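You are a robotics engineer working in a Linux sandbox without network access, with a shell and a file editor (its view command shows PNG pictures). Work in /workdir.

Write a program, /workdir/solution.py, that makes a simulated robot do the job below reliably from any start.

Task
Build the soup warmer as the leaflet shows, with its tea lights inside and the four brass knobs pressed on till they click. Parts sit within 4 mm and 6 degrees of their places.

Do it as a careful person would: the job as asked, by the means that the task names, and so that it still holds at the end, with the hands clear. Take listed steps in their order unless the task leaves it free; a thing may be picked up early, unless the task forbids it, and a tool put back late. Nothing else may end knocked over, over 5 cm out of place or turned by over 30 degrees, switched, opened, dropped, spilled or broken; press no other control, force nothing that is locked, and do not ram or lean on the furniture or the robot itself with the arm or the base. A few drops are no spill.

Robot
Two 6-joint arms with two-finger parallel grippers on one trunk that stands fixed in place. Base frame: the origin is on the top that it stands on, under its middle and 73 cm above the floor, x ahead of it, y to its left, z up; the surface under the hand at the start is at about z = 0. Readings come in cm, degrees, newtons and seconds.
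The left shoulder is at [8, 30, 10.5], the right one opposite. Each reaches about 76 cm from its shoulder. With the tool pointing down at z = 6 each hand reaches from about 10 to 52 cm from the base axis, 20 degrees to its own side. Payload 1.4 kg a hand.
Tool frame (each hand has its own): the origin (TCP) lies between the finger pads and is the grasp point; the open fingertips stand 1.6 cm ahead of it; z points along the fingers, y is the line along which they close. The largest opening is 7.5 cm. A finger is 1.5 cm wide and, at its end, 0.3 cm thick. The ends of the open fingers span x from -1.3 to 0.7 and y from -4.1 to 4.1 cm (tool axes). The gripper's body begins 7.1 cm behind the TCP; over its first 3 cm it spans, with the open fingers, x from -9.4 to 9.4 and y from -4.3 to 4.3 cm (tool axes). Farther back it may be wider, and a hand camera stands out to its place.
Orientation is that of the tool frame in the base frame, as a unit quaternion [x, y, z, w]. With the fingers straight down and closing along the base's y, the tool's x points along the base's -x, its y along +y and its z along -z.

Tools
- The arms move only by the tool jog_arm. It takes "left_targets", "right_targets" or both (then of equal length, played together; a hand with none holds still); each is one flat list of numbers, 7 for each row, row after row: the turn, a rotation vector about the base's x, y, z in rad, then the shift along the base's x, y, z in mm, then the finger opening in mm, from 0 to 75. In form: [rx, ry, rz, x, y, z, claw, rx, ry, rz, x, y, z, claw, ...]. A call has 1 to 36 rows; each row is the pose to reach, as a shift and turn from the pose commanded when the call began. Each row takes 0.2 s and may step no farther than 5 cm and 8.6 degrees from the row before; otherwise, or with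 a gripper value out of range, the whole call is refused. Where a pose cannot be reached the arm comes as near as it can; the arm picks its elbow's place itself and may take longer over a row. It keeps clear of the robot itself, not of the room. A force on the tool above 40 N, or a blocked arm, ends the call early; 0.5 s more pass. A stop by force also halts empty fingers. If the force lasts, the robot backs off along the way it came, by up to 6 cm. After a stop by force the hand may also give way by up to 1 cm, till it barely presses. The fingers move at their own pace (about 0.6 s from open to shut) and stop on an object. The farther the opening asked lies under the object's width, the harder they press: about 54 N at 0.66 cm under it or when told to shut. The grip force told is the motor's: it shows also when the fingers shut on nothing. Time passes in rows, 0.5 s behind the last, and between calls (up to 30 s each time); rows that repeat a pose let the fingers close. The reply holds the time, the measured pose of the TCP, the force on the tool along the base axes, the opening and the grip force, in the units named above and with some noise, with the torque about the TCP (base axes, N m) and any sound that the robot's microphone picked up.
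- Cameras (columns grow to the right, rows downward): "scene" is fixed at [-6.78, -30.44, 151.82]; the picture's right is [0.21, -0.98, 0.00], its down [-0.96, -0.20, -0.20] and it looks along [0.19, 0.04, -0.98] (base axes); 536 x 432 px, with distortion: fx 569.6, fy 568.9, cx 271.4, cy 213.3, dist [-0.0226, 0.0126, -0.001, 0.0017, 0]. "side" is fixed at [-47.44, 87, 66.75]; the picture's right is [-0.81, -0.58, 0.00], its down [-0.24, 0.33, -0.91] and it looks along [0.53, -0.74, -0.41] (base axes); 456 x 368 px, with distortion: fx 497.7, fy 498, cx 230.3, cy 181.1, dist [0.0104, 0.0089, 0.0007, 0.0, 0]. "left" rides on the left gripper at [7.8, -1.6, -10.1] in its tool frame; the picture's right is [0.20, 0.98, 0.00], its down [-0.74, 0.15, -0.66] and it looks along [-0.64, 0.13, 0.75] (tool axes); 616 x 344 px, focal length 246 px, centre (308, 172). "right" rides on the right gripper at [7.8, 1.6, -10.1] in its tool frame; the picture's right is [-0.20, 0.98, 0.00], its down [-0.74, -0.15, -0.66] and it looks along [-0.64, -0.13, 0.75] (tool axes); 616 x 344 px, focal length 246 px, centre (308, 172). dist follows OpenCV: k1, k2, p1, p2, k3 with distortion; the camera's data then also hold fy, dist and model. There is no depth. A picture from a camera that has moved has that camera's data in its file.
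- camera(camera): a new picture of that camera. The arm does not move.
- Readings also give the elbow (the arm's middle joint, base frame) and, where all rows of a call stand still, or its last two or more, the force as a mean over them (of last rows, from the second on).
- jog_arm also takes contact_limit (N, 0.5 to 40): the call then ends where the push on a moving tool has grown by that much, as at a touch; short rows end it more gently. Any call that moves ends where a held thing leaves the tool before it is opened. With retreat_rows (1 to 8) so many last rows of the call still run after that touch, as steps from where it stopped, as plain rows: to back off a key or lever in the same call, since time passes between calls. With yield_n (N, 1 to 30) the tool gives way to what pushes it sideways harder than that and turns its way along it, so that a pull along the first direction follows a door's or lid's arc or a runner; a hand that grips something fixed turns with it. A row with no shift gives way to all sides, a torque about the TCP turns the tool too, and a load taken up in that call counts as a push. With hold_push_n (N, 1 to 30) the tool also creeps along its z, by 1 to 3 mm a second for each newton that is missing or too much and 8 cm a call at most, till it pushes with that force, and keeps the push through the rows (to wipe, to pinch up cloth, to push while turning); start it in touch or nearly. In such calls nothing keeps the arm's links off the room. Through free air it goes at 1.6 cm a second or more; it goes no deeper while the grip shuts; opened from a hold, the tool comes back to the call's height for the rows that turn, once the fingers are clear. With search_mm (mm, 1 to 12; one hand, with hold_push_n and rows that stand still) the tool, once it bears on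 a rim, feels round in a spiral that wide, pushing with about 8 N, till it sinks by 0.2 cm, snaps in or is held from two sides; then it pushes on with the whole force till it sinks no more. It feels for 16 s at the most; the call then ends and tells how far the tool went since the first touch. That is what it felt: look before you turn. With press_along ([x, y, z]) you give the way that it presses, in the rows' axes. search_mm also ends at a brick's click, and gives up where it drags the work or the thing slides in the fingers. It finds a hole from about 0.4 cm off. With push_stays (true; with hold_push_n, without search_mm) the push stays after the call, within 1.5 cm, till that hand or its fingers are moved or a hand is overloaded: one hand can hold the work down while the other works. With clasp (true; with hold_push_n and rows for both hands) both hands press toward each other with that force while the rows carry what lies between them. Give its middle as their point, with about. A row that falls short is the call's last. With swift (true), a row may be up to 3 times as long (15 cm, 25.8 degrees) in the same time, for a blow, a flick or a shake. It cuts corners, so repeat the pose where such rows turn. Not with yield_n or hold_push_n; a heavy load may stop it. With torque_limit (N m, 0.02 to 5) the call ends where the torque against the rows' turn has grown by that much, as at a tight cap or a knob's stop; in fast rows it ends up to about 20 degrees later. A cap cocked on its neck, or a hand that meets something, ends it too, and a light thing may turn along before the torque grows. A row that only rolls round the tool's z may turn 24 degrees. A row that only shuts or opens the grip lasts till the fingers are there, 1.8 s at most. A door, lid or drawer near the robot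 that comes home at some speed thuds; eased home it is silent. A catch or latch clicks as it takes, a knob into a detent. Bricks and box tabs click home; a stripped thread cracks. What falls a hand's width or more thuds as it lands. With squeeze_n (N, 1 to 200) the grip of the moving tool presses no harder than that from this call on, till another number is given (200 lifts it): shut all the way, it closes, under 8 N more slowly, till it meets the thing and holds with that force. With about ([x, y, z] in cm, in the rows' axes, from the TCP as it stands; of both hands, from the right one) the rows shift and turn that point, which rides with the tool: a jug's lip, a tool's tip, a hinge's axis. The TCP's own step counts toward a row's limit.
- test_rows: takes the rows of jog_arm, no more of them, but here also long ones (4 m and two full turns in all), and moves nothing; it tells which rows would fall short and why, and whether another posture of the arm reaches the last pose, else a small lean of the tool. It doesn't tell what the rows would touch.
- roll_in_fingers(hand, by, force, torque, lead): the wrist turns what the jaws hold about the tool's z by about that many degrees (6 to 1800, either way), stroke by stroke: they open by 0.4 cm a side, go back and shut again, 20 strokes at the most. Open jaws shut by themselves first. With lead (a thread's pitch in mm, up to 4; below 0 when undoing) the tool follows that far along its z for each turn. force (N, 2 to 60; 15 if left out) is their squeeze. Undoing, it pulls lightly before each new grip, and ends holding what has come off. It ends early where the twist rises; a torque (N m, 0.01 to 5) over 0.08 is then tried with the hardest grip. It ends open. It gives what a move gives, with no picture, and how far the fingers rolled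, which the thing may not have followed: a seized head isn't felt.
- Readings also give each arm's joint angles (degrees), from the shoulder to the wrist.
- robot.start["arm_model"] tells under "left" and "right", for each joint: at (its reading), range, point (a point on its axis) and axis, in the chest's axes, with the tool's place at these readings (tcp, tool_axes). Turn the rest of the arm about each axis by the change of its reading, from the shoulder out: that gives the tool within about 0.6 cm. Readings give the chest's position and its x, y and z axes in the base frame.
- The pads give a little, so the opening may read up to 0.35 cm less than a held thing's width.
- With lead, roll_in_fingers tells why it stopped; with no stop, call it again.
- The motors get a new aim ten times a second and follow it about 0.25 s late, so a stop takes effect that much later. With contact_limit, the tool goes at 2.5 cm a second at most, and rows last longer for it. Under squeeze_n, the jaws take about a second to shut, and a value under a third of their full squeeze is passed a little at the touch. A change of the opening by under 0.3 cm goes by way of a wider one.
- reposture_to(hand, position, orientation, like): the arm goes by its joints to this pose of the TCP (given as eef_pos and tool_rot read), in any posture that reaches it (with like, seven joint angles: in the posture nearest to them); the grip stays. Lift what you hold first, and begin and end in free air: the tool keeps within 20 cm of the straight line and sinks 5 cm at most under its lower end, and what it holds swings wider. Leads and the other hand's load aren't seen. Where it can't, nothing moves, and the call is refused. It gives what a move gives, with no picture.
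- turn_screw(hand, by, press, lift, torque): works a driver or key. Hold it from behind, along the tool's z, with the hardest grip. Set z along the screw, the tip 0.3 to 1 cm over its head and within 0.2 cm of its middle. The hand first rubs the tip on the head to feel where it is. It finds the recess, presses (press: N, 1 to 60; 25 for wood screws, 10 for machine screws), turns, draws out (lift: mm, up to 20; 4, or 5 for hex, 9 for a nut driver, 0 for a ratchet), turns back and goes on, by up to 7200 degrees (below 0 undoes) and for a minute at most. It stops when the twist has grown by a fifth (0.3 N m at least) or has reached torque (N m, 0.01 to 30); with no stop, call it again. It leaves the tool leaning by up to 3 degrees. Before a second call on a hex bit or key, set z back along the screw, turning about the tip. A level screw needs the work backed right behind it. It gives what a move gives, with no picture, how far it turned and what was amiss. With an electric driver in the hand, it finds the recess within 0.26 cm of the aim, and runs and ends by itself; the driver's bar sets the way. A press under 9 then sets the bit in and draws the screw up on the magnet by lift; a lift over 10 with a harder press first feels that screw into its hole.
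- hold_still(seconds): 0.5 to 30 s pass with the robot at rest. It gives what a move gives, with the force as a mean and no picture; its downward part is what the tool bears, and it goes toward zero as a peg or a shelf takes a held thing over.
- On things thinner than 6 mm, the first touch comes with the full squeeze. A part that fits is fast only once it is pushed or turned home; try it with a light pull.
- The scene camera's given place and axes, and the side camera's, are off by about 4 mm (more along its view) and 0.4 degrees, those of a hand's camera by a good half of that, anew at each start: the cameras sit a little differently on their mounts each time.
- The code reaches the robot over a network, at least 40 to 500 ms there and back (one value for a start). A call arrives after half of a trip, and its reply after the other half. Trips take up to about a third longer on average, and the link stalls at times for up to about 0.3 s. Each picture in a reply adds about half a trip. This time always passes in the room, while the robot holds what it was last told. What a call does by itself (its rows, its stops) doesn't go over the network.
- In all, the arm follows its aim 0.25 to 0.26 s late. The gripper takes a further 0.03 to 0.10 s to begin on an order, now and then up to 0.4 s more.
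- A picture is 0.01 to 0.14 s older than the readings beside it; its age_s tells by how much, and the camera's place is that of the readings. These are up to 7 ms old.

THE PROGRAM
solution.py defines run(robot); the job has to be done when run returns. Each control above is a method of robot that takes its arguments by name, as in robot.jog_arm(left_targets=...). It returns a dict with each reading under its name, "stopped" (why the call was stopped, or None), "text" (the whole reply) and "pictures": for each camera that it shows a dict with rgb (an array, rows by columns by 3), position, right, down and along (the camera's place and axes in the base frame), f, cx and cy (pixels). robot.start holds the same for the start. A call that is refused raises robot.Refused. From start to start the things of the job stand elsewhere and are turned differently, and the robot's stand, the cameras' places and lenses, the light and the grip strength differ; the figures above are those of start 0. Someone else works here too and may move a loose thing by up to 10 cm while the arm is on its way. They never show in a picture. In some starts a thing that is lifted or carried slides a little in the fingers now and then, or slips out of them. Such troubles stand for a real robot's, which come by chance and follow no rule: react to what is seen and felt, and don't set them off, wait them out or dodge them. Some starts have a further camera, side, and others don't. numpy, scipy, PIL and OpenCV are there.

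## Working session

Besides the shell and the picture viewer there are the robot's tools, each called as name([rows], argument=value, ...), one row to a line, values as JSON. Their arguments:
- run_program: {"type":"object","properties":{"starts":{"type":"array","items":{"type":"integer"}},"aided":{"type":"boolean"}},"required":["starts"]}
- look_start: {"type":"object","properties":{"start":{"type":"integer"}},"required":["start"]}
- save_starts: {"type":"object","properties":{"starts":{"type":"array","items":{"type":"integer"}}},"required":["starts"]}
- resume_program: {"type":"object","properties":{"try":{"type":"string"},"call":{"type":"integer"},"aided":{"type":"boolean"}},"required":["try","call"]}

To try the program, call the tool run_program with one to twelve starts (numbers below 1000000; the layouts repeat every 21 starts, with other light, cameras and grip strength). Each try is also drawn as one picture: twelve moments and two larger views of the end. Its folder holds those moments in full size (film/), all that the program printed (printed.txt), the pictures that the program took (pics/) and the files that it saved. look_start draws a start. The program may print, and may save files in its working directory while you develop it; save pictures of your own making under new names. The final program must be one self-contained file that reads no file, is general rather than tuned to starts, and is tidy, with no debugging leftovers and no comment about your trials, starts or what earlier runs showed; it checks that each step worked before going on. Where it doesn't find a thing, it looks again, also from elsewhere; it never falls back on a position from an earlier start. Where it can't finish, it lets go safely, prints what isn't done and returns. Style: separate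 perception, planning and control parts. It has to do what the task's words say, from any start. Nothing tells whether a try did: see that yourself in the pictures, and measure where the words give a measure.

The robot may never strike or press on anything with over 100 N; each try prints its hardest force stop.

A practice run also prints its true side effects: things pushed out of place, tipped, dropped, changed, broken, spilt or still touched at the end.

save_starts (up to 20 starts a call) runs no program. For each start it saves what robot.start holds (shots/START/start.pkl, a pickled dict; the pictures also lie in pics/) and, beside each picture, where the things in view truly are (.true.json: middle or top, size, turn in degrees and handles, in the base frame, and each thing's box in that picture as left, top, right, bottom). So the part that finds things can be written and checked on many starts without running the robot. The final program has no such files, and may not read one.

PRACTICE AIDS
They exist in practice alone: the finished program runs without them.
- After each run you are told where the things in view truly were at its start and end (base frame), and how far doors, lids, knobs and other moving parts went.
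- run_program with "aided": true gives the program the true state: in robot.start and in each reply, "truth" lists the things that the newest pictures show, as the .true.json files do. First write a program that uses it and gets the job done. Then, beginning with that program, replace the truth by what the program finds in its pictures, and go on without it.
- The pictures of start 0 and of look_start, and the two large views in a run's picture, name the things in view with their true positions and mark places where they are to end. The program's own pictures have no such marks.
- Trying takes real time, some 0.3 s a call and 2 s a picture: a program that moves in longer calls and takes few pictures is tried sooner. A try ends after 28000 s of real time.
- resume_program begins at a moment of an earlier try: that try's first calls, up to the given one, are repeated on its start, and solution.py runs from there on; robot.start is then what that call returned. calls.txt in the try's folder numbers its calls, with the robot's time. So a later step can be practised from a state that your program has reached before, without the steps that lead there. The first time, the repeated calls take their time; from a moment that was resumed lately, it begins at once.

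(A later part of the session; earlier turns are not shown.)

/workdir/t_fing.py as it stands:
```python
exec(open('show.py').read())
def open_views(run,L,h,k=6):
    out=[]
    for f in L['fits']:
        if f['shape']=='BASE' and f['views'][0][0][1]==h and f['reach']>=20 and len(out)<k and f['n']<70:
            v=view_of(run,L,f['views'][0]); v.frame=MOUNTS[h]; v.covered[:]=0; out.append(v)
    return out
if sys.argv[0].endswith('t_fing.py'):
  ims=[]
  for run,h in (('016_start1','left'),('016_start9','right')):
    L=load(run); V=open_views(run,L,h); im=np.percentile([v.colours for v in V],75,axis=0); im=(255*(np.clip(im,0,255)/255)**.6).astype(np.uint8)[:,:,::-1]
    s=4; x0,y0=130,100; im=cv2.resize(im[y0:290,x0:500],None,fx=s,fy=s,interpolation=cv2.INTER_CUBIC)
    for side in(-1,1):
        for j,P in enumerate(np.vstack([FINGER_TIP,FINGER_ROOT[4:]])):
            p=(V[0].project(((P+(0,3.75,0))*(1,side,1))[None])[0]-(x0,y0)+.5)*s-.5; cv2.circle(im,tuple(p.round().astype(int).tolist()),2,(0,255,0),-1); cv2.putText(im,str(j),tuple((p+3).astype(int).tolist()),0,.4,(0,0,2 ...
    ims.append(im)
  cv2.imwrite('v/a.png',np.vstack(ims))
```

```bash
cd /workdir; cat src/80_job.py; cat devlayer.py
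```

```text
# =====================================================================================
# THE JOB: moving the arms in turn
# =====================================================================================

class Crew:
    """The two arms, of which one works while the other rests, and the views from their cameras."""

    def __init__(self, robot):
        chest = np.array(robot.start["chest position"])
        self.limbs = {hand: Limb(hand, Chain(robot.start["arm_model"][hand], chest)) for hand in HANDS}
        self.arms = {hand: Arm(robot, limb) for hand, limb in self.limbs.items()}
        self.world = World([limb.chain.foot for limb in self.limbs.values()])
        self.robot, self.planner, self.active = robot, Planner(self.limbs, self.world), None

    def nearest_hand(self, place):
        return min(HANDS, key=lambda hand: norm(self.limbs[hand].chain.foot - place))

    def rest(self):
        if self.active:
            self.travel(self.active, self.planner.rests[self.active.hand], hand_balls(self.active.hand, self.active.opening))
        self.active = None

    def take_up(self, hand):
        """Gives the hand's arm, with the other one put to rest."""
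        if self.active is not self.arms[hand]:
            self.rest()
        self.active = self.arms[hand]
        return self.active

    def travel(self, arm, goal, balls, onward=()):
        """Goes to a posture by a free way, having made sure that the arm can go on to the onward postures."""
        barred = self.planner.barred[arm.hand]
        for _ in range(4):
            route = self.planner.path(arm.hand, arm.joints, goal, balls)
            refused = goal if route is None else arm.first_refused([*route, *onward])
            if refused is None:
                break
            barred.append(refused)
            if min(norm((refused - posture) * Planner.PACE) for posture in (goal, *onward)) < 5:
                raise NoWay(f"the {arm.hand} arm cannot get to a place")
        for posture in route:
            arm.sweep(posture)
        if not norm(arm.tool[:3, 3] - arm.limb.tool(goal)[:3, 3]) < 2.5:
            barred.append(goal)
            raise Trouble(f"the {arm.hand} arm did not get to a place")

    def mask_arms(self, view, border, own_hand=None):
        for hand, arm in self.arms.items():
            balls = hand_balls(hand, arm.width)
            centres, radii = body_balls(arm.limb, arm.joints[None], balls)
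            shown = slice(len(balls), len(balls) + 6) if hand == own_hand else slice(None)
            view.cover_balls(centres[0, shown], radii[shown] + border)
        return view

    def look(self, arm):
        picture = self.robot.camera(camera=arm.hand)["pictures"][arm.hand]
        view = hand_view(picture, arm.hand, arm.width)
        view.frame = arm.limb.tool(arm.limb.chain.solve(view.frame @ inverse(MOUNTS[arm.hand]))[0]) @ arm.limb.mount
        return self.mask_arms(view, 0.5, arm.hand)

    def overview(self):
        return self.mask_arms(View(self.robot.camera(camera="scene")["pictures"]["scene"]), 1.5)

    def tour(self, hand, target, ranges, marks, count, without=None):
        """Takes the hand's camera to that many different viewpoints in turn, and yields the views."""
        costs, postures, eyes = self.planner.viewpoints(hand, target, ranges, marks, without)
        for _ in range(count + 4 if len(costs) else 0):
            arm = self.take_up(hand)
            arm.opening = 7.5
            best = np.argmin(costs + np.linalg.norm((postures - arm.joints) * Planner.PACE, axis=1) / 60)
            costs = costs + 4 * np.exp(-(np.linalg.norm(unit(eyes - target) - unit(eyes[best] - target), axis=1) / 0.5) ** 2)
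            try:
                self.travel(arm, postures[best], hand_balls(hand, 7.5))
            except NoWay:
                continue
            yield self.look(arm)
            count -= 1
            if not count:
                return

    def close_views(self, hand, thing, count):
        """Yields views of a part from close by."""
        kind = thing.kind
        marks = carry(thing.frame, [kind.shape.high * (x, y, 1) * (0.7 if kind.round else 1) for x, y in CORNERS])
        return self.tour(hand, thing.frame[:3, 3], (6, 9, 13) if kind.round else (13, 17, 21), marks, count, thing)


# =====================================================================================
# THE JOB: finding out where things are
# =====================================================================================

class Scout:
    """Moves the cameras about to learn where things are."""

    def __init__(self, crew):
        self.crew, self.world, self.chart = crew, crew.world, Chart(crew.world)
        self.lookouts = None

    def survey(self):
        """Folds the arms away and maps the table from above."""
        crew, world, views = self.crew, self.world, [self.crew.overview()]
        for arm in crew.arms.values():
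            arm.sweep(arm.joints - (0, 15 * DEG, 0, 0, 0, 0))
        for swivel in (0, 35, 60, -15):
            for arm in crew.arms.values():
                arm.sweep(FOLDED + SWIVEL * swivel)
            views.append(crew.overview())
            world.base = find_base(views)
            if world.base is not None and find_stock(views, world):
                break
        else:
            raise Trouble("the base, the grate or the tiles were not found")
        crew.planner.choose_rests()
        for hand, arm in crew.arms.items():
            arm.sweep(crew.planner.rests[hand])
        for view in views + [crew.overview()]:
            self.chart.add(view, 0.5)

    def calibrate(self):
        """Lets each arm learn its errors from sightings of the base."""
        world, limbs = self.world, self.crew.limbs
        base = world.base
        for hand, limb in limbs.items():
            views = []
            for view in self.crew.tour(hand, base[:3, 3] + UP * 5, (14, 18, 23), np.zeros((0, 3)), 9):
                spread, reach = ((1, 1, 1, 2, 2, 2), 20) if len(views) > 1 else ((3, 3, 3, 10, 10, 10), 30)
                found = fit(BASE, world.base, [view], spread, reach, world.parts())
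                if found.support > 0.6:
                    views.append((view, limb.solve(view.frame @ inverse(limb.mount))[0]))
                    limb.note(views[-1][1], view.frame, found)
                    world.base = calibrate(list(limbs.values()), base)
                if len(views) == 6:
                    break
            if len(views) < 3:
                raise Trouble(f"the {hand} camera did not find the base")
            for view, joints in views[::2]:
                view.frame = limb.tool(joints) @ limb.mount
                self.chart.add(view, 0.4)
            self.chart.add(self.crew.overview(), 0.3)

    def examine(self, thing, hand):
        """Fits a part's pose in two views from close by, or finds that it is not there."""
        kind, world = thing.kind, self.world
        views = list(self.crew.close_views(hand, thing, 2))
        if not views:
            return self.chart.reject(thing)
        world.boards = [refit_board(board, views, world) for board in world.boards]
        found = (fit_round if kind.round else fit_level)(thing, views, world)
        if found.support > 0.5 and found.count > 60:
            level = thing.frame[2, 3]
            if kind.round:
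                leaning = 8 * DEG < tilt_of(found.frame) % (90 * DEG) < 82 * DEG
                level = (found.frame if leaning else resting(kind, found.frame[:3, 3], found.frame[:3, :3], world))[2, 3]
            thing.examined, thing.lift = hand, found.frame[2, 3] - level
            thing.frame = shifted(found.frame, -UP * thing.lift)
        else:
            if thing.examined:
                self.miss(kind, thing.frame[:3, 3])
            self.chart.reject(thing)
        for view in views:
            self.chart.add(view, 0.6)

    def confirm(self, kind, index, seat, hand):
        """Enters a part as seated if a view shows it so, or else as lying loose."""
        crew, thing = self.crew, Thing(kind, self.world.base @ seat, hand)
        for view in itertools.chain([crew.look(crew.take_up(hand))], crew.close_views(hand, thing, 3)):
            if shows_seated(view, self.world, kind, seat):
                self.world.seated[kind, index] = seat
                return self.chart.list_spots()
        self.world.loose.append(thing)
        self.examine(thing, hand)

    def find_base_anew(self):
        self.crew.rest()
        found = find_base([self.crew.overview()])
        if found is not None:
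            self.world.base = min(found @ GRATES.spins, key=lambda frame: norm(gap(self.world.base, frame)[3:]))

    def miss(self, kind, place):
        """Notes that a part has gone from a place, so that the search for it begins there."""
        self.lookouts = self.look_round(kind, place)

    def look_round(self, kind, place=None):
        """Yields views of the whole table: from above, then from the hands."""
        crew = self.crew
        crew.rest()
        yield crew.overview()
        targets = [self.world.middle + (x, y, 0) for x in (-30, -14, 2, 20) for y in range(-48, 49, 16)]
        while targets:
            costs = [-self.chart.unseen(kind if kind.round else CUPS, target) + (0 if place is None else norm(target - place) / 30)
                     for target in targets]
            target = targets.pop(np.argmin(costs))
            yield from crew.tour(crew.nearest_hand(target), target, (16, 22), target + circle(6) * 6 + UP, 1)

    def search(self, kind):
        """Looks round until something of this kind shows up; after a round in vain, fainter signs count."""
        self.lookouts = self.lookouts or self.look_round(kind)
        for view in self.lookouts:
            self.chart.add(view, 0.85)
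            grate = find_grate([view]) if kind is GRATES else None
            if grate is not None:
                self.world.loose.append(Thing(kind, grate))
            if any(not thing.examined for thing in self.world.of_kind(kind)):
                return
        self.lookouts, self.chart.rejected = None, []
        self.chart.lenience += 0.12
        self.chart.list_spots()
        raise Trouble(f"no {kind.name} was found")


# =====================================================================================
# THE JOB: handling the parts
# =====================================================================================

@dataclass
class Load:
    """A part in a hand, its pose in the tool's frame, and the move that it is on."""

    arm: Arm
    kind: Kind
    held: np.ndarray
    move: Move
    seat: np.ndarray = None   # in the base's frame, once the part is over it

    @property
    def balls(self):
        return np.vstack([hand_balls(self.arm.hand, self.kind.width), held_balls(self.kind.shape, self.held)])

    @property
    def gripped(self):
        return abs(self.arm.width + 0.1 - self.kind.width) < min(0.4, self.kind.width / 2)

    def frame(self, view):
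        return view.frame @ inverse(self.arm.limb.mount) @ self.held


class Builder:
    """Brings the parts to their seats one by one."""

    DITHER = [(0, 0), (0, 0), (0.1, 0.1), (-0.1, -0.1), (0.1, -0.1), (-0.1, 0.1), (0.25, 0), (-0.25, 0), (0, 0.2), (0, -0.2)]

    def __init__(self, robot):
        self.crew = Crew(robot)
        self.world, self.planner, self.scout = self.crew.world, self.crew.planner, Scout(self.crew)
        self.load, self.base_lost = None, False

    def pick(self, move):
        thing, kind, arm = move.thing, move.thing.kind, self.crew.take_up(move.hand)
        arm.opening = kind.opening
        guess = shifted(move.pick, UP * thing.lift)
        hover = raised(guess @ move.grip, HOVER)
        self.crew.travel(arm, arm.limb.solve(hover)[0], hand_balls(arm.hand, kind.opening), arm.limb.solve(guess @ move.grip))
        arm.settle(hover, 0.3)
        found = fit(kind.shape, guess, [self.crew.look(arm)], (0.2, 0.2, 0.1, 0.5, 0.5, 0.01 if kind.round else 0.5), 8,
                    self.world.hiders(thing))
        if found.support < 0.4:
            return self.scout.examine(thing, arm.hand)
        grasp = found.frame @ move.grip
        arm.settle(raised(grasp, HOVER - 0.5), 0.15)
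        arm.glide(raised(grasp, 0.2))
        arm.settle(grasp, 0.08, 3)
        if norm(arm.step_to(grasp)[:3]) > 0.55:
            self.planner.barred[arm.hand].append(arm.joints)
            arm.rise(HOVER)
            return self.scout.examine(thing, arm.hand)
        arm.fingers(0, squeeze_n=kind.squeeze)
        slip = (inverse(arm.tool) @ grasp)[:3, 3] * (1, 0, 1)
        load = Load(arm, kind, pose(slip) @ inverse(move.grip), move)
        if not load.gripped:
            arm.fingers(kind.opening)
            arm.rise(HOVER)
            return self.scout.examine(thing, arm.hand)
        self.load = load
        self.scout.chart.forget(thing)
        arm.rise(HOVER + 0.5)
        self.refit_load(self.crew.look(arm))

    def refit_load(self, view):
        load = self.load
        if not load.gripped:
            raise Trouble(f"a {load.kind.name} slipped out of the fingers")
        load.held = fit_held(load.kind.shape, load.held, view, view.frame @ inverse(load.arm.limb.mount), self.world)

    def sight_load(self):
        """Refits the load in the hand and the base under it; gives the base's pose and the load's on the base."""
        view = self.crew.look(self.load.arm)
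        self.refit_load(view)
        part = self.load.frame(view)
        base = refit_base(view, self.world, (self.load.kind.shape, part))
        if base is None:
            self.base_lost = True
            raise Trouble("the base is not where it was")
        return base, inverse(base) @ part

    def over_seat(self, base, height, dither=(0, 0)):
        """The tool pose that holds the load at a height over its seat."""
        return base @ self.load.seat @ pose((*dither, height)) @ inverse(self.load.held)

    def line_up(self, base, dither):
        """Steers the load by sight to just over its seat; gives the base's pose as last seen."""
        arm, height = self.load.arm, self.load.kind.entry + 0.4
        for _ in range(3):
            aim = self.over_seat(base, height, dither)
            arm.settle(aim, 0.1)
            base, part = self.sight_load()
            note("over", gap(shifted(self.load.seat, UP * height), part))
            if norm(gap(aim, self.over_seat(base, height, dither))[:3]) < 0.15:
                break
        arm.settle(self.over_seat(base, height - 0.1, dither))
        return base

    def lower(self, base, dither):
        """Lowers the load into its seat stage by stage; tells whether it was seen to follow all the way."""
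        arm, kind = self.load.arm, self.load.kind
        for height in sorted({max(kind.entry - depth, kind.drop - 0.15) for depth in (0.7, 2.2, 9)}, reverse=True):
            aim = self.over_seat(base, height, dither)
            arm.glide(aim, 0.3 if height > kind.entry - 1 else 0.7)
            if arm.step_to(aim)[2] < -0.2:
                arm.glide(aim, 0.3)
            if arm.clicked and kind is KNOBS:
                break
            base, part = self.sight_load()
            foot, dither = highest_foot(kind, inverse(self.load.seat) @ part), (0, 0)
            note("in", gap(self.load.seat, part), round(height, 2), round(foot, 2))
            if foot > min(max(height, 0) + 0.6, kind.entry - 0.2):
                return False
        return True

    def click_on(self, entered):
        """Presses a knob down, feeling for its pin first if it has not entered; tells whether it clicked."""
        arm = self.load.arm
        if not entered:
            arm.press(20, search_mm=3)
            entered = arm.clicked or (inverse(self.load.seat) @ self.sight_load()[1])[2, 3] < 0.6
        for force in (20, 28):
            if entered and not arm.clicked:
                arm.press(force)
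                arm.press(2)
        return arm.clicked

    def seat(self, index):
        load, world = self.load, self.world
        arm, kind = load.arm, load.kind
        self.planner.daring = 0.3
        costs, places = self.planner.seatings(arm.hand, kind, index, inverse(load.held)[None])
        if not np.isfinite(costs[0]):
            raise Trouble(f"a {kind.name} cannot be seated as it is held")
        goal = places[0] @ inverse(load.held)
        hover = shifted(goal, UP * (kind.entry + 2))
        self.crew.travel(arm, arm.limb.solve(hover)[0], load.balls, arm.limb.solve(goal))
        load.seat, arm.clicked = inverse(world.base) @ places[0], False
        arm.settle(hover, 0.3)
        for dither in self.DITHER[:4 if kind is KNOBS else None]:
            entered = self.lower(self.line_up(self.sight_load()[0], dither), dither)
            if self.click_on(entered) if kind is KNOBS else entered:
                break
            arm.settle(self.over_seat(world.base, kind.entry + 0.8), 0.3)
        else:
            raise Trouble(f"a {kind.name} does not go into its seat")
        self.let_go(kind.width + 0.8)
        self.scout.confirm(kind, index, load.seat, arm.hand)

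    def let_go(self, opening):
        arm, self.load = self.load.arm, None
        arm.fingers(opening)
        arm.rise(HOVER + 0.5)

    def set_down(self, place):
        load = self.load
        arm, kind, goal = load.arm, load.kind, place @ inverse(load.held)
        self.crew.travel(arm, arm.limb.solve(raised(goal, HOVER))[0], load.balls)
        arm.settle(raised(goal, 1), 0.15)
        arm.settle(goal, 0.1, 2)
        self.let_go(kind.opening)
        self.world.loose.append(Thing(kind, place, arm.hand))
        self.scout.examine(self.world.loose[-1], arm.hand)

    def advance(self, kind):
        """Does the next thing that brings a part of this kind nearer to one of its empty seats."""
        things, indices = self.world.of_kind(kind), self.world.empty_seats(kind)
        unknown = [thing for thing in things if not thing.examined]
        move = self.planner.next_move(things, indices) if things else None
        if move is None and unknown:
            self.scout.examine(unknown[0], self.crew.nearest_hand(unknown[0].frame[:3, 3]))
        elif move is None and len(things) < len(indices):
            self.scout.search(kind)
        elif move is None:
            raise Trouble(f"a {kind.name} lies where it cannot be gripped")
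        elif move.thing.examined != move.hand:
            self.scout.examine(move.thing, move.hand)
        else:
            self.pick(move)
            if self.load and move.index is None:
                self.set_down(move.place)
            elif self.load:
                self.seat(move.index)

    def recover(self):
        """After a setback: backs off, and puts back what is held or looks what has become of it."""
        arm, load = self.crew.active, self.load
        if load and load.gripped:
            arm.rise(max(HOVER, load.kind.entry + 1))
            self.set_down(self.planner.refuge(load.move, inverse(load.held)))
        elif load:
            self.let_go(load.kind.width + 0.8)
            self.scout.miss(load.kind, arm.tool[:3, 3] * (1, 1, 0))
            if load.seat is not None and load.kind is not KNOBS:
                self.scout.confirm(load.kind, load.move.index, load.seat, arm.hand)
        elif arm:
            arm.rise(HOVER)
        if self.base_lost:
            self.base_lost = False
            self.scout.find_base_anew()

    def fill(self, kind):
        """Seats all parts of a kind, or gives up after too many setbacks."""
        setbacks, step = [], True
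        self.scout.lookouts, self.scout.chart.lenience = None, 0
        for _ in range(20 * len(kind.seats)):
            if not self.world.empty_seats(kind):
                return
            try:
                if step:
                    self.advance(kind)
                else:
                    self.recover()
                step = True
            except NoWay:
                step = not self.load
            except Trouble as trouble:
                step = False
                setbacks.append(trouble)
                if len(setbacks) > 6:
                    raise
        raise Trouble(f"a {kind.name} took too many tries")

    def build(self):
        self.scout.survey()
        self.scout.calibrate()
        for kind in BUILD_ORDER:
            self.fill(kind)

    def stand_down(self):
        """Sets down what may still be held, and takes the hands away."""
        for step in (self.recover, self.crew.rest) if self.load else (self.crew.rest,):
            try:
                step()
            except Trouble as trouble:
                print(f"While standing down: {trouble}.")


def run(robot):
    builder = Builder(robot)
    try:
        builder.build()
    except Trouble as trouble:
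        missing = [f"{len(builder.world.empty_seats(kind))} x {kind.name}" for kind in BUILD_ORDER if builder.world.empty_seats(kind)]
        print(f"Not done, because {trouble}. Still to be fitted: {', '.join(missing)}.")
    builder.stand_down()

# ---------------- development layer ----------------
import pickle,time,traceback,sys
np.set_printoptions(precision=2,suppress=True,linewidth=200)
_L={'calls':[],'fits':[],'notes':[],'states':[]}; _quiet=[0]; _job=[None]; _out=open('trace.txt','w',buffering=1)
_names={id(v):k for k,v in list(globals().items()) if isinstance(v,Shape)}
def _t(*a): print(f"[{len(_L['calls'])} {_L.get('time',0):.0f}s]",*a,file=_out)
def note(tag,*a):
    a=[np.r_[x[:3]*10,x[3:]/DEG].round(1) if isinstance(x,np.ndarray) and x.shape==(6,) else x for x in a]; _t('   .',tag,*a)
class _Robot:
    def __init__(s,r): s.r=r; s.start=r.start; _L['start']={k:v for k,v in r.start.items() if k!='pictures'}
    def __getattr__(s,n):
        if n in('Refused',): return getattr(s.r,n)
        if n.startswith('__'): raise AttributeError(n)
        def f(**k):
            if len(_L['calls'])>=1100: raise RuntimeError('call cap')
            r=getattr(s.r,n)(**k); e={a:b for a,b in r.items() if a!='pictures'}; _L['calls'].append((n,k,e)); _L['time']=r.get('time_s',_L.get('time',0))
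            if 'truth' in r: _L['truth']=r['truth']
            if n=='camera':
                for c,p in r['pictures'].items(): p['id']=(len(_L['calls']),c); e['picture']={a:b for a,b in p.items() if a!='rgb'}
            elif n=='test_rows':
                if 'every row' not in r['text']: _t('   ? ',r['text'][r['text'].find('(row'):][:70])
            else:
                x=[l[:200] for l in r['text'].split('\n') if not l.startswith(('head pan','stops so far','time','left_','right_','chest','left joints','right joints'))]
                o={a:b for a,b in k.items() if 'targets' not in a}
                if x or o or r['stopped']:
                    h='left' if 'left_targets' in k else 'right'; _t('   |',o,x,'STOP '+str(r['stopped']) if r['stopped'] else '',r.get(h+'_force'),r.get(h+'_grip_width'),r.get(h+'_finger_force'))
            return r
        return f
_vi=View.__init__
def _vinit(s,p,*a,**k): _vi(s,p,*a,**k); s.id=p.get('id')
View.__init__=_vinit
_fit=fit
def _pv(v): return (v.id,v.frame,cv2.imencode('.png',v.covered)[1])
def _logfit(shape,guess,views,spread,reach,hiders,F,axes=None):
    _L['fits'].append(dict(n=len(_L['calls']),shape=_names[id(shape)],guess=guess,spread=spread,reach=reach,hiders=[(_names[id(a)],b) for a,b in hiders],F=tuple(F),axes=axes,views=[_pv(v) for v in views]))
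    g=gap(guess,F.frame); _t(f"   f{len(_L['fits'])-1}",_names[id(shape)],f"sup {F.support:.2f} n{F.count} d{(F.doubt or 0)*10:.1f} at",F.frame[:3,3],f"T{tilt_of(F.frame)/DEG:.0f} moved",np.r_[g[:3]*10,g[3:]/DEG].round(1))
def fit(shape,guess,views,spread,reach,hiders=(),axes=None):
    F=_fit(shape,guess,views,spread,reach,hiders,axes)
    if not _quiet[0]: _logfit(shape,guess,views,spread,reach,hiders,F,axes)
    return F
_fr=fit_round
def fit_round(thing,views,world):
    _quiet[0]+=1; F=_fr(thing,views,world); _quiet[0]-=1; _logfit(thing.kind.shape,thing.frame,views,None,None,world.hiders(thing),F); return F
def _d(x):
    if isinstance(x,Thing): return f"{x.kind.name}{x.frame[:3,3].round(1)}T{tilt_of(x.frame)/DEG:.0f}{x.examined[:1]}"
    if isinstance(x,Move): return f"{x.hand} {_d(x.thing)} c{x.cost:.1f} ->{x.index} {x.place[:3,3].round(1)}T{tilt_of(x.place)/DEG:.0f} pitch{angle_between((x.pick@x.grip)[:3,2],-UP)/DEG:.0f}"
    if isinstance(x,(Load,)): return x.kind.name
    if isinstance(x,Kind): return x.name
    if isinstance(x,Arm): return x.hand
    return str(x)[:40]
_TN={'candle cup':'cup','tea light':'tea light','long flower tile':'long tile','short flower tile':'short tile','warmer grate':'grate','brass corner knob':'knob','warmer base':'base'}
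def _tr(kind,place):
    c=[t for t in _L.get('truth',[]) if _TN.get(t['name'])==kind]
    if not c: return ''
    t=min(c,key=lambda t:norm(np.array(t['centre'])-place)); return f"truth {t['centre']} y{t['yaw']} T{t['tilt']}"
_KN={id(v):k for k,v in list(globals().items()) if isinstance(v,Kind)}
def _ws(w): return dict(base=w.base,middle=w.middle,boards=list(w.boards),fixtures=[(_names[id(a)],b) for a,b in w.fixtures],loose=[(_KN[id(t.kind)],t.frame,t.examined,t.lift) for t in w.loose],seated=[(_KN[id(k)],i,f) for (k,i),f in w.seated.items()])
_ca=Chart.add
def _cadd(s,view,trust): _L.setdefault('chart',[]).append((len(_L['calls']),_pv(view),trust,_ws(s.world),_L.get('truth'))); return _ca(s,view,trust)
Chart.add=_cadd
_bi=Builder.__init__
def _binit(s,r): _bi(s,r); _job[0]=s
Builder.__init__=_binit
def _wrap(C,n):
    f=getattr(C,n)
    def g(s,*a,**k):
        j=_job[0]; w=j.world; kind=j.load and j.load.kind
        if n in('advance','travel'): _L['states'].append((len(_L['calls']),n,_ws(w),{h:l.values for h,l in j.crew.limbs.items()},dict(j.planner.rests),(a[0].hand,a[0].joints,a[1],a[2]) if n=='travel' else _KN[id(a[0])]))
        else: _t(n,*[_d(x) for x in a if not isinstance(x,(np.ndarray,View))])
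        try: return f(s,*a,**k)
        except Trouble as e:
            if not hasattr(e,'told'): e.told=1; _t('  TROUBLE',e); isinstance(e,NoWay) or _L['notes'].append(f"{len(_L['calls'])} {str(e)[:60]}")
            raise
        finally:
            if n in('survey','calibrate') and w.base is not None: _t('   base',w.base[:3,3],round(yaw_of(w.base)/DEG,1),_tr('base',w.base[:3,3]),[round(r[0]/DEG) for r in j.planner.rests.values()],*map(_d,w.loose))
            if n=='calibrate':
                for l in j.crew.limbs.values(): _t('   cal',l.hand,len(l.sightings),'rms',np.sqrt(np.mean(l.misfits(w.base)**2)).round(2),l.offsets/DEG,l.values[12:15],l.values[18:21])
            if n in('examine','search'): k0=getattr(a[0],'kind',a[0]); _t('   ->',_tr(k0.name,a[0].frame[:3,3]) if n=='examine' else '',*[_d(t)+(f'{t.lift:+.2f}' if t.examined else '') for t in w.loose if t.kind is k0])
            if n=='seat': _t('   ->',_tr(kind.name,w.seat(kind,a[0])[:3,3]),'SEATED' if (kind,a[0]) in w.seated else 'NOT')
    setattr(C,n,g)
for _C in (Crew,Scout,Builder):
  for _n in ('survey','calibrate','examine','pick','seat','set_down','search','recover','miss','advance','travel','nudge','relocate','confirm','find_base_anew'):
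    if _n in vars(_C): _wrap(_C,_n)
_run=run
def run(robot):
    t0=time.process_time()
    try: _run(_Robot(robot))
    except Exception: e=traceback.format_exc(); _t(e); print(e.strip().split('\n')[-1][-100:])
    finally:
        pickle.dump(_L,open('log.pkl','wb')); w=_job[0].world
        print('seated',len(w.seated),'calls',len(_L['calls']),'time',_L.get('time'),'cpu',round(time.process_time()-t0),'|',' | '.join(_L['notes'])[:240])
```

```bash
cd /workdir; cat t_fing2.py; cat t_plan.py; cat devworld.py dev.py; cat tr.sh; ls; ls runs | tail -30
```

```text
exec(open('t_fing.py').read())
from scipy.optimize import least_squares
S=[]
for s in range(40):
    d=pickle.load(open(f'shots/{s}/start.pkl','rb'))
    for h in HANDS: v=View(d['pictures'][h]); v.frame=MOUNTS[h]; S.append((h,v,d[h+'_grip_width']))
def verts(p): return np.array([(p[0],0,p[1]),(p[2],0,p[3]),(p[4],0,p[5]),(p[6],p[7],p[8]),(p[9],p[10],p[11]),(p[12],p[13],p[14])])
p0=np.array([-4.5,-3.8,-.55,1.35,.5,1.55,.7,.22,1.4,.8,.6,-1.6,.9,1.9,-4.2])
N=[24,5,2,10,16]
def pts(p,w):
    V=verts(p)+(0,w/2,0); P=np.vstack([a+(b-a)*((np.arange(n)+.5)/n)[:,None] for a,b,n in zip(V,V[1:],N)]); T=np.vstack([np.tile(unit(b-a),(n,1)) for a,b,n in zip(V,V[1:],N)])
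    O=np.vstack([np.tile(o,(n,1)) for o,n in zip([(0,-1,0),(0,-1,0),(1,0,1),(0,1,0),(0,1,0)],N)])
    return [np.vstack([A,A*(1,-1,1)]) for A in (P,T,O)]
class F:
    def __init__(s,p,w): s.o=pts(p,w)
    def outline(s,e,a): return (*s.o,np.full(len(s.o[0]),'dark'))
p=p0.copy()
for it in range(6):
    A=[];b=[];sh=[];sup=[]
    for h,v,w in S:
        f=fit(F(p,w),pose(),[v],(.25,.25,.25,.25,.25,.25),12); sup.append(f.support); 
        sl,off,fo=v.edges(F(p,w),f.frame,3,()); g=gap(pose(),f.frame); sh.append(g)
        if len(off)!=2*sum(N) or f.support<.4: continue
        J=np.transpose([(sl[:,:3]*(pts(p+e*.01,w)[0]-pts(p,w)[0])).sum(1)*100 for e in np.eye(len(p))]); W=fo/(1+(off/.7)**2)/.5**2
        Pr=np.diag(1/np.r_[[.25]*3,[.25*DEG]*3]**2); H=sl.T*W@sl+Pr; K=J.T*W@sl@np.linalg.inv(H)
        A.append(J.T*W@J-K@(sl.T*W@J)); b.append(J.T*W@off-K@(sl.T*W@off-Pr@g))
    R=np.diag(1/np.array([1,.02,1,1,1,1,1,1,1,1,1,1,1,1,.02])**2)
    p=p+np.linalg.solve(sum(A)+R,sum(b)-R@(p-p0)); sh=np.array(sh)
    print(it,len(A),np.round(np.percentile(sup,[5,50]),2),verts(p).round(2).tolist())
for i in(0,1): print(sh[i::2,:3].mean(0),sh[i::2,:3].std(0),sh[i::2,3:].mean(0)/DEG,sh[i::2,3:].std(0)/DEG)
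exec(open('dev.py').read()); exec(open('devworld.py').read())
from tab import truth
for s in range(int(sys.argv[1]),int(sys.argv[2])):
    st=pickle.load(open(f'shots/{s}/start.pkl','rb')); limbs={h:Limb(h,Chain(st['arm_model'][h],np.array([0,0,10.5]))) for h in HANDS}
    T=truth(s); T+=[t for t in (truth(s+21) if s<19 else []) if not any(t['name']==o['name'] and norm(np.subtract(t['centre'],o['centre']))<1.5 for o in T)]
    w=true_world(T,limbs); P=Planner(limbs,w); P.choose_rests(); t0=time.time(); out=[str(len(w.loose))]; Q=dict(P.rests)
    def go(h,T,balls,wo=None):
        q=limbs[h].solve(T)[0]; p=P.path(h,Q[h],q,balls,wo); Q[h]=q
        if p is None: out.append('NOPATH')
    for k in BUILD_ORDER:
        out.append('|')
        for n in range(12):
            idx=[i for i in range(len(k.seats)) if (k,i) not in w.seated]; th=[t for t in w.loose if t.kind is k]
            if not idx or not th: break
            P.daring=0; m=P.next_move(th,idx)
            if not m: P.daring=.3; m=P.next_move(th,idx); out.append('!')
            if m:
                pt=lambda T:math.copysign(angle_between(T[:3,2],-UP),-T[2,0])/DEG; t,i=m.thing,m.index
                out.append(f"{m.hand[0]}{pt(m.pick@m.grip):.0f}"+(f">{pt(m.place@m.grip):.0f}({m.place[0,3]:.0f},{m.place[1,3]:.0f},T{tilt_of(m.place)/DEG:.0f})" if i is None else '')+(f"/{m.cost:.1f}" if m.cost>2.3 else ''))
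                go(m.hand,raised(m.pick@m.grip,HOVER),hand_balls(m.hand,k.opening))
                go(m.hand,raised(m.place@m.grip,k.entry+2),np.vstack([hand_balls(m.hand,k.width),held_balls(k.shape,inverse(m.grip))]),t)
                if i is None:
                    t.frame=pointed(m.place,UP if tilt_of(m.place)<.5 else unit(m.place[:3,2]*(1,1,0))); continue
            else: t,i=th[0],idx[0]; out.append(f"X({t.frame[0,3]:.0f},{t.frame[1,3]:.0f},T{tilt_of(t.frame)/DEG:.0f})")
            w.loose.remove(t); w.seated[k,i]=k.seats[i]
    print(s,' '.join(out),f'{time.time()-t0:.0f}s')
KIND_OF={'candle cup':CUPS,'tea light':LIGHTS,'long flower tile':LONG_TILES,'short flower tile':SHORT_TILES,'warmer grate':GRATES,'brass corner knob':KNOBS}
def true_world(T,limbs,w=None):
    w=w or World([l.chain.foot for l in limbs.values()]); get=lambda n:[t for t in T if t['name']==n]
    b=get('warmer base')[0]; w.base=pose(b['centre'][:2]+[0],yaw=b['yaw']*DEG)
    g=get('warmer grate')[0]; tl=sorted(get('long flower tile'),key=lambda t:t['centre'][0])[0]
    rack=pose(tl['centre'],yaw=tl['yaw']*DEG)
    w.boards=[pose([t['centre'][0]-6,t['centre'][1],0],yaw=t['yaw']*DEG) for t in (g,tl)]
    w.middle=(w.boards[0][:3,3]+w.boards[1][:3,3])/2
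    w.fixtures+=[(LEAFLET,pose([g['centre'][0]+9.5,(g['centre'][1]+tl['centre'][1])/2,0],LEAFLET_LEAN)),(CLIPS,rack)]
    for t in T:
        if t['name'] not in KIND_OF: continue
        k=KIND_OF[t['name']]; c=np.array(t['centre'],float); F=pose(c,yaw=t['yaw']*DEG)
        if k.round:
            c[2]-=.05+.1*(k is LIGHTS); d=t['yaw']*DEG
            if 0<t['tilt']<60:
                B=min(w.boards,key=lambda B:apart(B,F)); l=carry(inverse(B),c); i=abs(l[:2]).argmax(); v=B[:3,i]*np.sign(l[i]); d=math.atan2(v[1],v[0])
            F=pose(c,turn([0,t['tilt']*DEG,0]),yaw=d)
        w.loose.append(Thing(k,F))
    return w
import glob,pickle,time,sys,json
for f in sorted(glob.glob('/workdir/src/*.py')): exec(compile(open(f).read(),f,'exec'))
from grid import crop
np.set_printoptions(precision=2,suppress=True,linewidth=170)
def draw(view,items,box=None,sc=2,g=.7,hiders=()):
    h,w=view.covered.shape; box=box or (0,0,w,h); pad=200
    im=view.colours[:,:,::-1].clip(0,255).astype(np.uint8).copy()
    cs,_=cv2.findContours(view.covered,cv2.RETR_LIST,cv2.CHAIN_APPROX_NONE); cv2.drawContours(im,cs,-1,(255,120,0),1)
    im=cv2.copyMakeBorder(im,pad,pad,pad,pad,0); b=[int(x)+pad for x in box]
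    c=crop(im,b,sc,g,0)
    for shape,frame in items:
        P=carry(frame,shape.outline(carry(inverse(frame),view.eye),1/view.focal[0])[0])
        if len(P):
          for u,v in view.project(P[view.sees(P,hiders)]): cv2.circle(c,(int((u-int(box[0])+.5)*sc),int((v-int(box[1])+.5)*sc)),1 if sc>2.5 else 0,(0,255,0),-1)
    return c
def around(view,p,r):
    u=np.clip(view.project(np.array(p)[None])[0],0,view.covered.shape[::-1]).astype(int); return (u[0]-r,u[1]-r,u[0]+r,u[1]+r)
def sheet(ims,cols,out='v/a.png'):
    H=max(i.shape[0] for i in ims);W=max(i.shape[1] for i in ims); M=np.zeros(((len(ims)+cols-1)//cols*H,cols*W,3),np.uint8)
    for k,i in enumerate(ims): M[k//cols*H:k//cols*H+i.shape[0],k%cols*W:k%cols*W+i.shape[1]]=i
    cv2.imwrite(out,M)
def label(im,t): cv2.putText(im,t,(2,12),0,.42,(255,0,0)); return im
#!/bin/bash
# tr.sh run [from to width] : trace without fits and plain replies
grep -v -E '^\[[0-9]+ [0-9]+s\]    (f[0-9]+ |\. over|\| \{\} \[.stops so far[^]]*N.\] |\| \{.squeeze_n)' runs/$1/trace.txt | awk -v a=${2:-0} -v b=${3:-99999} '{n=substr($1,2)+0; if (n>=a && n<=b) { if ($0 ~ /out of reach, appr/) {if (!o) {sub(/.*row [0-9]+: /,"     REACH " n " "); sub(/\).*/,""); print}; o=1} else {o=0; print}}}' | sed -E 's/ [0-9]+s\]/]/; s/tea light/tl/g; s/ +/ /g; s/\[ /[/g' | cut -c1-${4:-150}
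__pycache__
calls.py
chartdata.py
dev.py
devlayer.py
devworld.py
ed.py
exp
grid.py
mk.sh
mont.py
old
pics
runs
shots
show.py
solution.py
src
start0
t_cache.py
t_cal.py
t_cal3.py
t_col.py
t_exam.py
t_exam2.py
t_fing.py
t_fing2.py
t_fric.py
t_fric2.py
t_fric3.py
t_held.py
t_in.py
t_joint.py
t_knob.py
t_knob2.py
t_leaf.py
t_moved.py
t_pick.py
t_plan.py
t_probe.py
t_prof.py
t_rect.py
t_ring.py
t_round.py
t_self.py
t_self2.py
t_self3.py
t_self4.py
t_spot.py
t_survey.py
t_tile.py
t_tool.py
t_v.py
tab.py
tr.sh
v
010_start4
010_start8
011_start0
011_start1
011_start10
011_start12
011_start13
011_start2
011_start3
011_start4
011_start5
011_start8
012_start2
013_start2
014_start2
015_start0
015_start2
015_start4
016_start1
016_start10
016_start11
016_start13
016_start14
016_start17
016_start4
016_start5
016_start6
016_start7
016_start8
016_start9
```

```bash
cd /workdir; ./tr.sh 016_start6 0 330 130 | grep -v '^\[[0-9]*\] \. in' | head -90
```

```text
[0] survey
[9] base [24.74 -11.22 -0. ] 11.9 truth [24.7, -10.5, 4.8] y-168.0 T0 [-75, -75] grate[38.2 18.9 2.4]T0 long tile[43.9 -41. 3.7]T0
[9] calibrate
[30] ? (row 34: joint 4 at its end (1 is at the shoulder); short by 1.4 cm an
[39] ? (row 36: joint 4, 6 at its end (1 is at the shoulder); short by 0.3 cm
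[53] base [24.65 -11.2 0. ] 11.8 truth [24.7, -10.5, 4.8] y-168.0 T0 [-75, -75] grate[38.2 18.9 2.4]T0 long tile[43.9 -41. 3.7]T0 
[53] cal left 6 rms 0.68 [-0.31 -0.14 -0.08 0.4 -1.42 5.73] [-0.1 -0.06 0.14] [0.24 -0.02 0. ]
[53] cal right 6 rms 0.5 [-0.4 -0.11 0.8 2.06 1.4 -1.87] [0.04 -0.08 -0.19] [1.03 -0.1 -0.05]
[53] examine cup[38.7 38.8 0.8]T0 left
[62] -> truth [38.1, 41.1, 0.9] y-151.0 T0 cup[38. 40.2 0.9]T0l-0.17 cup[20.7 39.1 0.8]T0
[62] pick left cup[38. 40.2 0.9]T0l c1.5 ->0 [24.6 -11.2 2.6]T0 pitch10
[73] seat 0
[90] confirm cup 0 left
[91] -> truth [24.7, -10.6, 2.7] y131.0 T0 SEATED
[91] examine cup[20.7 39.1 0.8]T0 left
[99] -> truth [19.7, 41.4, 0.9] y160.0 T0 cup[19.5 40.7 0.9]T0l-0.17
[99] pick left cup[19.5 40.7 0.9]T0l c1.7 ->1 [18.7 -12.5 2.6]T0 pitch10
[110] seat 1
[128] confirm cup 1 left
[129] -> truth [18.8, -11.8, 2.7] y52.0 T0 SEATED
[129] search cup
[172] ? (row 33: joint 4 at its end (1 is at the shoulder); short by 1.0 cm an
[241] TROUBLE no cup was found
[241] -> 
[241] recover
[242] search cup
[268] ? (row 33: joint 4 at its end (1 is at the shoulder); short by 1.0 cm an
```

```bash
cd /workdir; cat t_fing.py | head -30; cat show.py; cat tab.py; ls runs/016_start6 runs/016_start6/pics | head -20
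```

```text
exec(open('show.py').read())
def open_views(run,L,h,k=6):
    out=[]
    for f in L['fits']:
        if f['shape']=='BASE' and f['views'][0][0][1]==h and f['reach']>=20 and len(out)<k and f['n']<70:
            v=view_of(run,L,f['views'][0]); v.frame=MOUNTS[h]; v.covered[:]=0; out.append(v)
    return out
if sys.argv[0].endswith('t_fing.py'):
  ims=[]
  for run,h in (('016_start1','left'),('016_start9','right')):
    L=load(run); V=open_views(run,L,h); im=np.percentile([v.colours for v in V],75,axis=0); im=(255*(np.clip(im,0,255)/255)**.6).astype(np.uint8)[:,:,::-1]
    s=4; x0,y0=130,100; im=cv2.resize(im[y0:290,x0:500],None,fx=s,fy=s,interpolation=cv2.INTER_CUBIC)
    for side in(-1,1):
        for j,P in enumerate(np.vstack([FINGER_TIP,FINGER_ROOT[4:]])):
            p=(V[0].project(((P+(0,3.75,0))*(1,side,1))[None])[0]-(x0,y0)+.5)*s-.5; cv2.circle(im,tuple(p.round().astype(int).tolist()),2,(0,255,0),-1); cv2.putText(im,str(j),tuple((p+3).astype(int).tolist()),0,.4,(0,0,255))
    ims.append(im)
  cv2.imwrite('v/a.png',np.vstack(ims))
# show.py run fitnumbers... [r=radius] [c=cols] [s=scale]
exec(open('/workdir/dev.py').read())
def load(run): return pickle.load(open(f'runs/{run}/log.pkl','rb'))
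def view_of(run,L,v):
    (n,c),frame,cov=v; off=L.get('offset',0); fs=sorted(glob.glob(f'runs/{run}/pics/*_{c}.png'),key=lambda f:int(f.split('/')[-1].split('_')[0]))
    fs=[f for f in fs if int(f.split('/')[-1].split('_')[0])>0]; ks=[i+1 for i,x in enumerate(L['calls']) if x[0]=='camera' and x[1]['camera']==c]
    p=dict(L['calls'][n-1][2]['picture']); p['rgb']=cv2.imread(fs[len(fs)-len(ks)+ks.index(n)])[:,:,::-1].copy(); V=View(p); V.frame=frame; V.covered=cv2.imdecode(cov,0); return V
def parts(run,L,i):
    f=L['fits'][i]; return f,globals()[f['shape']],[view_of(run,L,v) for v in f['views']],[(globals()[a],b) for a,b in f['hiders']]
if __name__=='__main__' and sys.argv[0].endswith('show.py'):
    o=dict(a.split('=') for a in sys.argv[1:] if '=' in a); ims=[]; r=int(o.get('r',60)); sc=float(o.get('s',2.5))
    for a in [a for a in sys.argv[1:] if '=' not in a]:
        if 'start' in a: run=a; L=load(run); continue
        f,S,V,H=parts(run,L,int(a)); F=f['F'][0]
        for v in V: ims.append(label(draw(v,[(S,F)] if 'raw' not in o else [],around(v,F[:3,3],r) if r else None,sc,float(o.get('g',.8)),H),f"{a} {f['shape']} {f['F'][1]:.2f}"))
    sheet(ims,int(o.get('c',4)))
import json,glob,pickle,sys
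def truth(s):
    out=[]
    for f in glob.glob(f'shots/{s}/pics/*.true.json'):
        for t in json.load(open(f))['things']:
            if not any(t['name']==o['name'] and t['centre']==o['centre'] for o in out): out.append(t)
    return out
if __name__=='__main__':
  for s in range(int(sys.argv[1]),int(sys.argv[2])):
    T=truth(s); d=pickle.load(open(f'shots/{s}/start.pkl','rb'))
    print('---',s,list(d['pictures']), d['chest position'])
    for n in ['warmer base','warmer grate','long flower tile','short flower tile','candle cup','tea light','brass corner knob']:
        print('  ',n[:12].ljust(12),' '.join(f"({t['centre'][0]:.0f},{t['centre'][1]:.0f},{t['centre'][2]}"+(f" y{t['yaw']:.0f}" if 'warmer' in n or 'tile' in n or t['tilt'] else '')+(f" T{t['tilt']}" if t['tilt'] else '')+")" for t in T if t['name']==n))
runs/016_start6:
calls.txt
film
film.png
log.pkl
pics
printed.txt
solution.py
trace.txt

runs/016_start6/pics:
000_left.json
000_left.png
000_right.json
000_right.png
000_scene.json
000_scene.png
000_side.json
000_side.png
001_scene.json
```

```bash
cd /workdir; ./tr.sh 016_start6 330 1200 130 | grep -v '^\[[0-9]*\] \. in' | grep -v -E 'confirm|\| |\? ' | head -90; python3 tab.py 6 7; python3 tab.py 27 28
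```

```text
[343] TROUBLE no cup was found
[343] -> 
[343] recover
[344] search cup
[449] TROUBLE no cup was found
[449] -> 
[449] recover
[450] search cup
[555] TROUBLE no cup was found
[555] -> cup[0.3 12.7 0.8]T0
[555] recover
[556] examine cup[0.3 12.7 0.8]T0 left
[564] -> truth [1.0, 12.5, 0.9] y-68.0 T0 cup[0.9 11.8 0.9]T0l-0.10
[564] pick left cup[0.9 11.8 0.9]T0l c1.8 ->2 [30.5 -10. 2.6]T0 pitch15
[574] seat 2
[591] -> truth [30.5, -9.2, 2.7] y-11.0 T0 SEATED
[591] examine tl[18.9 16.3 1.6]T0 left
[599] -> truth [18.7, 17.1, 1.8] y-19.0 T0 tl[18.6 16.4 1.7]T0l+0.03 tl[21. 22.6 1.6]T0 tl[25.2 4. 0.8]T0
[599] pick left tl[18.6 16.4 1.7]T0l c2.3 ->0 [24.5 -11.1 3. ]T0 pitch10
[611] seat 0
[629] -> truth [24.8, -10.5, 3.1] y-51.0 T0 SEATED
[629] examine tl[25.2 4. 0.8]T0 right
[641] -> truth [24.6, 5.3, 1.5] y142.0 T24 tl[24.7 4.5 1.5]T23r+0.00 tl[21. 22.6 1.6]T0
[641] pick right tl[24.7 4.5 1.5]T23r c2.2 ->1 [18.9 -12.4 3. ]T0 pitch23
[652] seat 1
[671] -> truth [18.9, -11.9, 3.1] y108.0 T0 SEATED
[671] examine tl[21. 22.6 1.6]T0 left
[680] -> truth [20.8, 23.2, 1.8] y92.0 T0 tl[20.7 22.5 1.7]T0l+0.08
[680] pick left tl[20.7 22.5 1.7]T0l c2.5 ->2 [30.4 -10.1 3. ]T0 pitch10
[692] seat 2
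[714] -> truth [30.7, -9.1, 3.1] y30.0 T0 SEATED
[714] examine long tile[38.5 -41. 3.7]T0 right
[723] -> truth [38.8, -40.5, 3.7] y-90.0 T0 long tile[43.9 -41. 3.7]T0 long tile[38.4 -41.3 3.7]T0r-0.01
[723] pick right long tile[38.4 -41.3 3.7]T0r c3.5 ->0 [25.8 -16.5 4.6]T0 pitch5
[735] seat 0
[756] -> truth [26.0, -15.9, 4.6] y12.0 T0 SEATED
[756] examine long tile[43.9 -41. 3.7]T0 right
[762] -> truth [44.2, -40.5, 3.7] y-90.0 T0 long tile[43.8 -41.4 3.7]T0r+0.03
[762] pick right long tile[43.8 -41.4 3.7]T0r c3.5 ->1 [23.5 -5.9 4.6]T0 pitch5
[772] seat 1
[809] -> truth [23.7, -5.2, 4.6] y12.0 T0 SEATED
[809] examine short tile[32.7 -34.1 3.7]T0 right
[815] -> truth [33.0, -33.7, 3.7] y-90.0 T0 short tile[32.7 -34.5 3.7]T0r-0.09 short tile[32.6 -47.7 3.7]T0
[815] pick right short tile[32.7 -34.5 3.7]T0r c2.5 ->0 [14.8 -13.2 4.6]T0 pitch5
[824] seat 0
[845] -> truth [15.0, -12.7, 4.6] y102.0 T0 SEATED
[845] examine short tile[32.6 -47.7 3.7]T0 right
[851] -> truth [33.0, -47.3, 3.7] y-90.0 T0 short tile[32.6 -48.1 3.7]T0r-0.00
[851] pick right short tile[32.6 -48.1 3.7]T0r c2.5 ->1 [34.6 -9.2 4.6]T0 pitch10
[864] seat 1
[889] -> truth [34.6, -8.4, 4.6] y102.0 T0 SEATED
[889] examine grate[38.2 18.9 2.4]T0 left
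[897] -> truth [38.2, 19.8, 2.4] y-91.0 T0 grate[38. 19.1 2.4]T0l-0.10
[897] pick left grate[38. 19.1 2.4]T0l c0.0 ->0 [24.7 -11.2 8.1]T0 pitch15
[907] seat 0
[926] -> truth [24.7, -10.6, 8.1] y-168.0 T0 SEATED
[926] examine knob[20.4 -47. 1.7]T0 right
[935] -> truth [20.7, -46.8, 1.8] y30.0 T0 knob[20.3 -47.4 1.7]T0r+0.17 knob[28.5 -28.7 1.7]T0 knob[15.9 -26.3 0.8]T0 knob[18.6 -5
[935] pick right knob[20.3 -47.4 1.7]T0r c1.1 ->1 [13.7 -7.9 9.4]T0 pitch5
[948] seat 1
[964] -> truth [13.8, -7.3, 9.4] y163.0 T0 SEATED
[964] examine knob[28.5 -28.7 1.7]T0 right
[971] -> truth [29.1, -28.2, 1.8] y-30.0 T0 knob[28.8 -29. 1.7]T0r+0.04 knob[15.9 -26.3 0.8]T0 knob[18.6 -59. 0.8]T0
[971] pick right knob[28.8 -29. 1.7]T0r c1.2 ->2 [35.5 -14.7 9.4]T0 pitch5
[982] seat 2
[1003] -> truth [35.7, -13.8, 9.4] y-4.0 T0 SEATED
[1003] examine knob[18.6 -59. 0.8]T0 right
[1010] -> truth [19.9, -58.8, 0.9] y-177.0 T0 knob[19.2 -59.4 0.8]T0r+0.22 knob[15.9 -26.3 0.8]T0
[1010] pick right knob[19.2 -59.4 0.8]T0r c1.2 ->0 [15.9 -18.6 9.4]T0 pitch5
[1020] seat 0
[1055] -> truth [16.1, -18.0, 9.4] y-75.0 T0 SEATED
[1055] examine knob[15.9 -26.3 0.8]T0 right
[1062] -> truth [15.7, -25.4, 0.9] y-40.0 T0 knob[15.4 -26. 0.3]T74r+0.00
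[1062] TROUBLE a knob lies where it cannot be gripped
[1062] recover
[1063] TROUBLE a knob lies where it cannot be gripped
[1063] recover
[1064] TROUBLE a knob lies where it cannot be gripped
[1064] recover
[1064] TROUBLE a knob lies where it cannot be gripped
[1064] recover
[1064] TROUBLE a knob lies where it cannot be gripped
[1064] recover
[1064] TROUBLE a knob lies where it cannot be gripped
[1064] recover
[1064] TROUBLE a knob lies where it cannot be gripped
--- 6 ['scene', 'right', 'left', 'side'] [0.0, -0.01, 10.49]
   warmer base  (25,-10,4.8 y-168)
   warmer grate (38,20,2.4 y-91)
   long flower  (44,-40,3.7 y-90) (39,-40,3.7 y-90)
   short flower (33,-34,3.7 y-90) (33,-47,3.7 y-90)
   candle cup   (20,41,0.9) (1,12,0.9) (38,41,0.9)
   tea light    (25,5,1.5 y142 T24) (19,17,1.8) (21,23,1.8)
   brass corner (21,-47,1.8) (29,-28,1.8) (16,-25,0.9) (20,-59,0.9)
--- 27 ['scene', 'right', 'left', 'side'] [-0.01, -0.01, 10.51]
   warmer base  (25,-10,4.8 y-168)
   warmer grate (38,20,2.4 y-91)
   long flower  (44,-40,3.7 y-90) (39,-40,3.7 y-90)
   short flower (33,-34,3.7 y-90) (33,-47,3.7 y-90)
   candle cup   (20,41,0.9) (1,12,0.9) (38,41,0.9)
   tea light    (25,5,1.5 y142 T24) (19,17,1.8) (21,23,1.8)
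   brass corner (21,-47,1.8) (29,-28,1.8) (16,-25,0.9) (20,-59,0.9)
```

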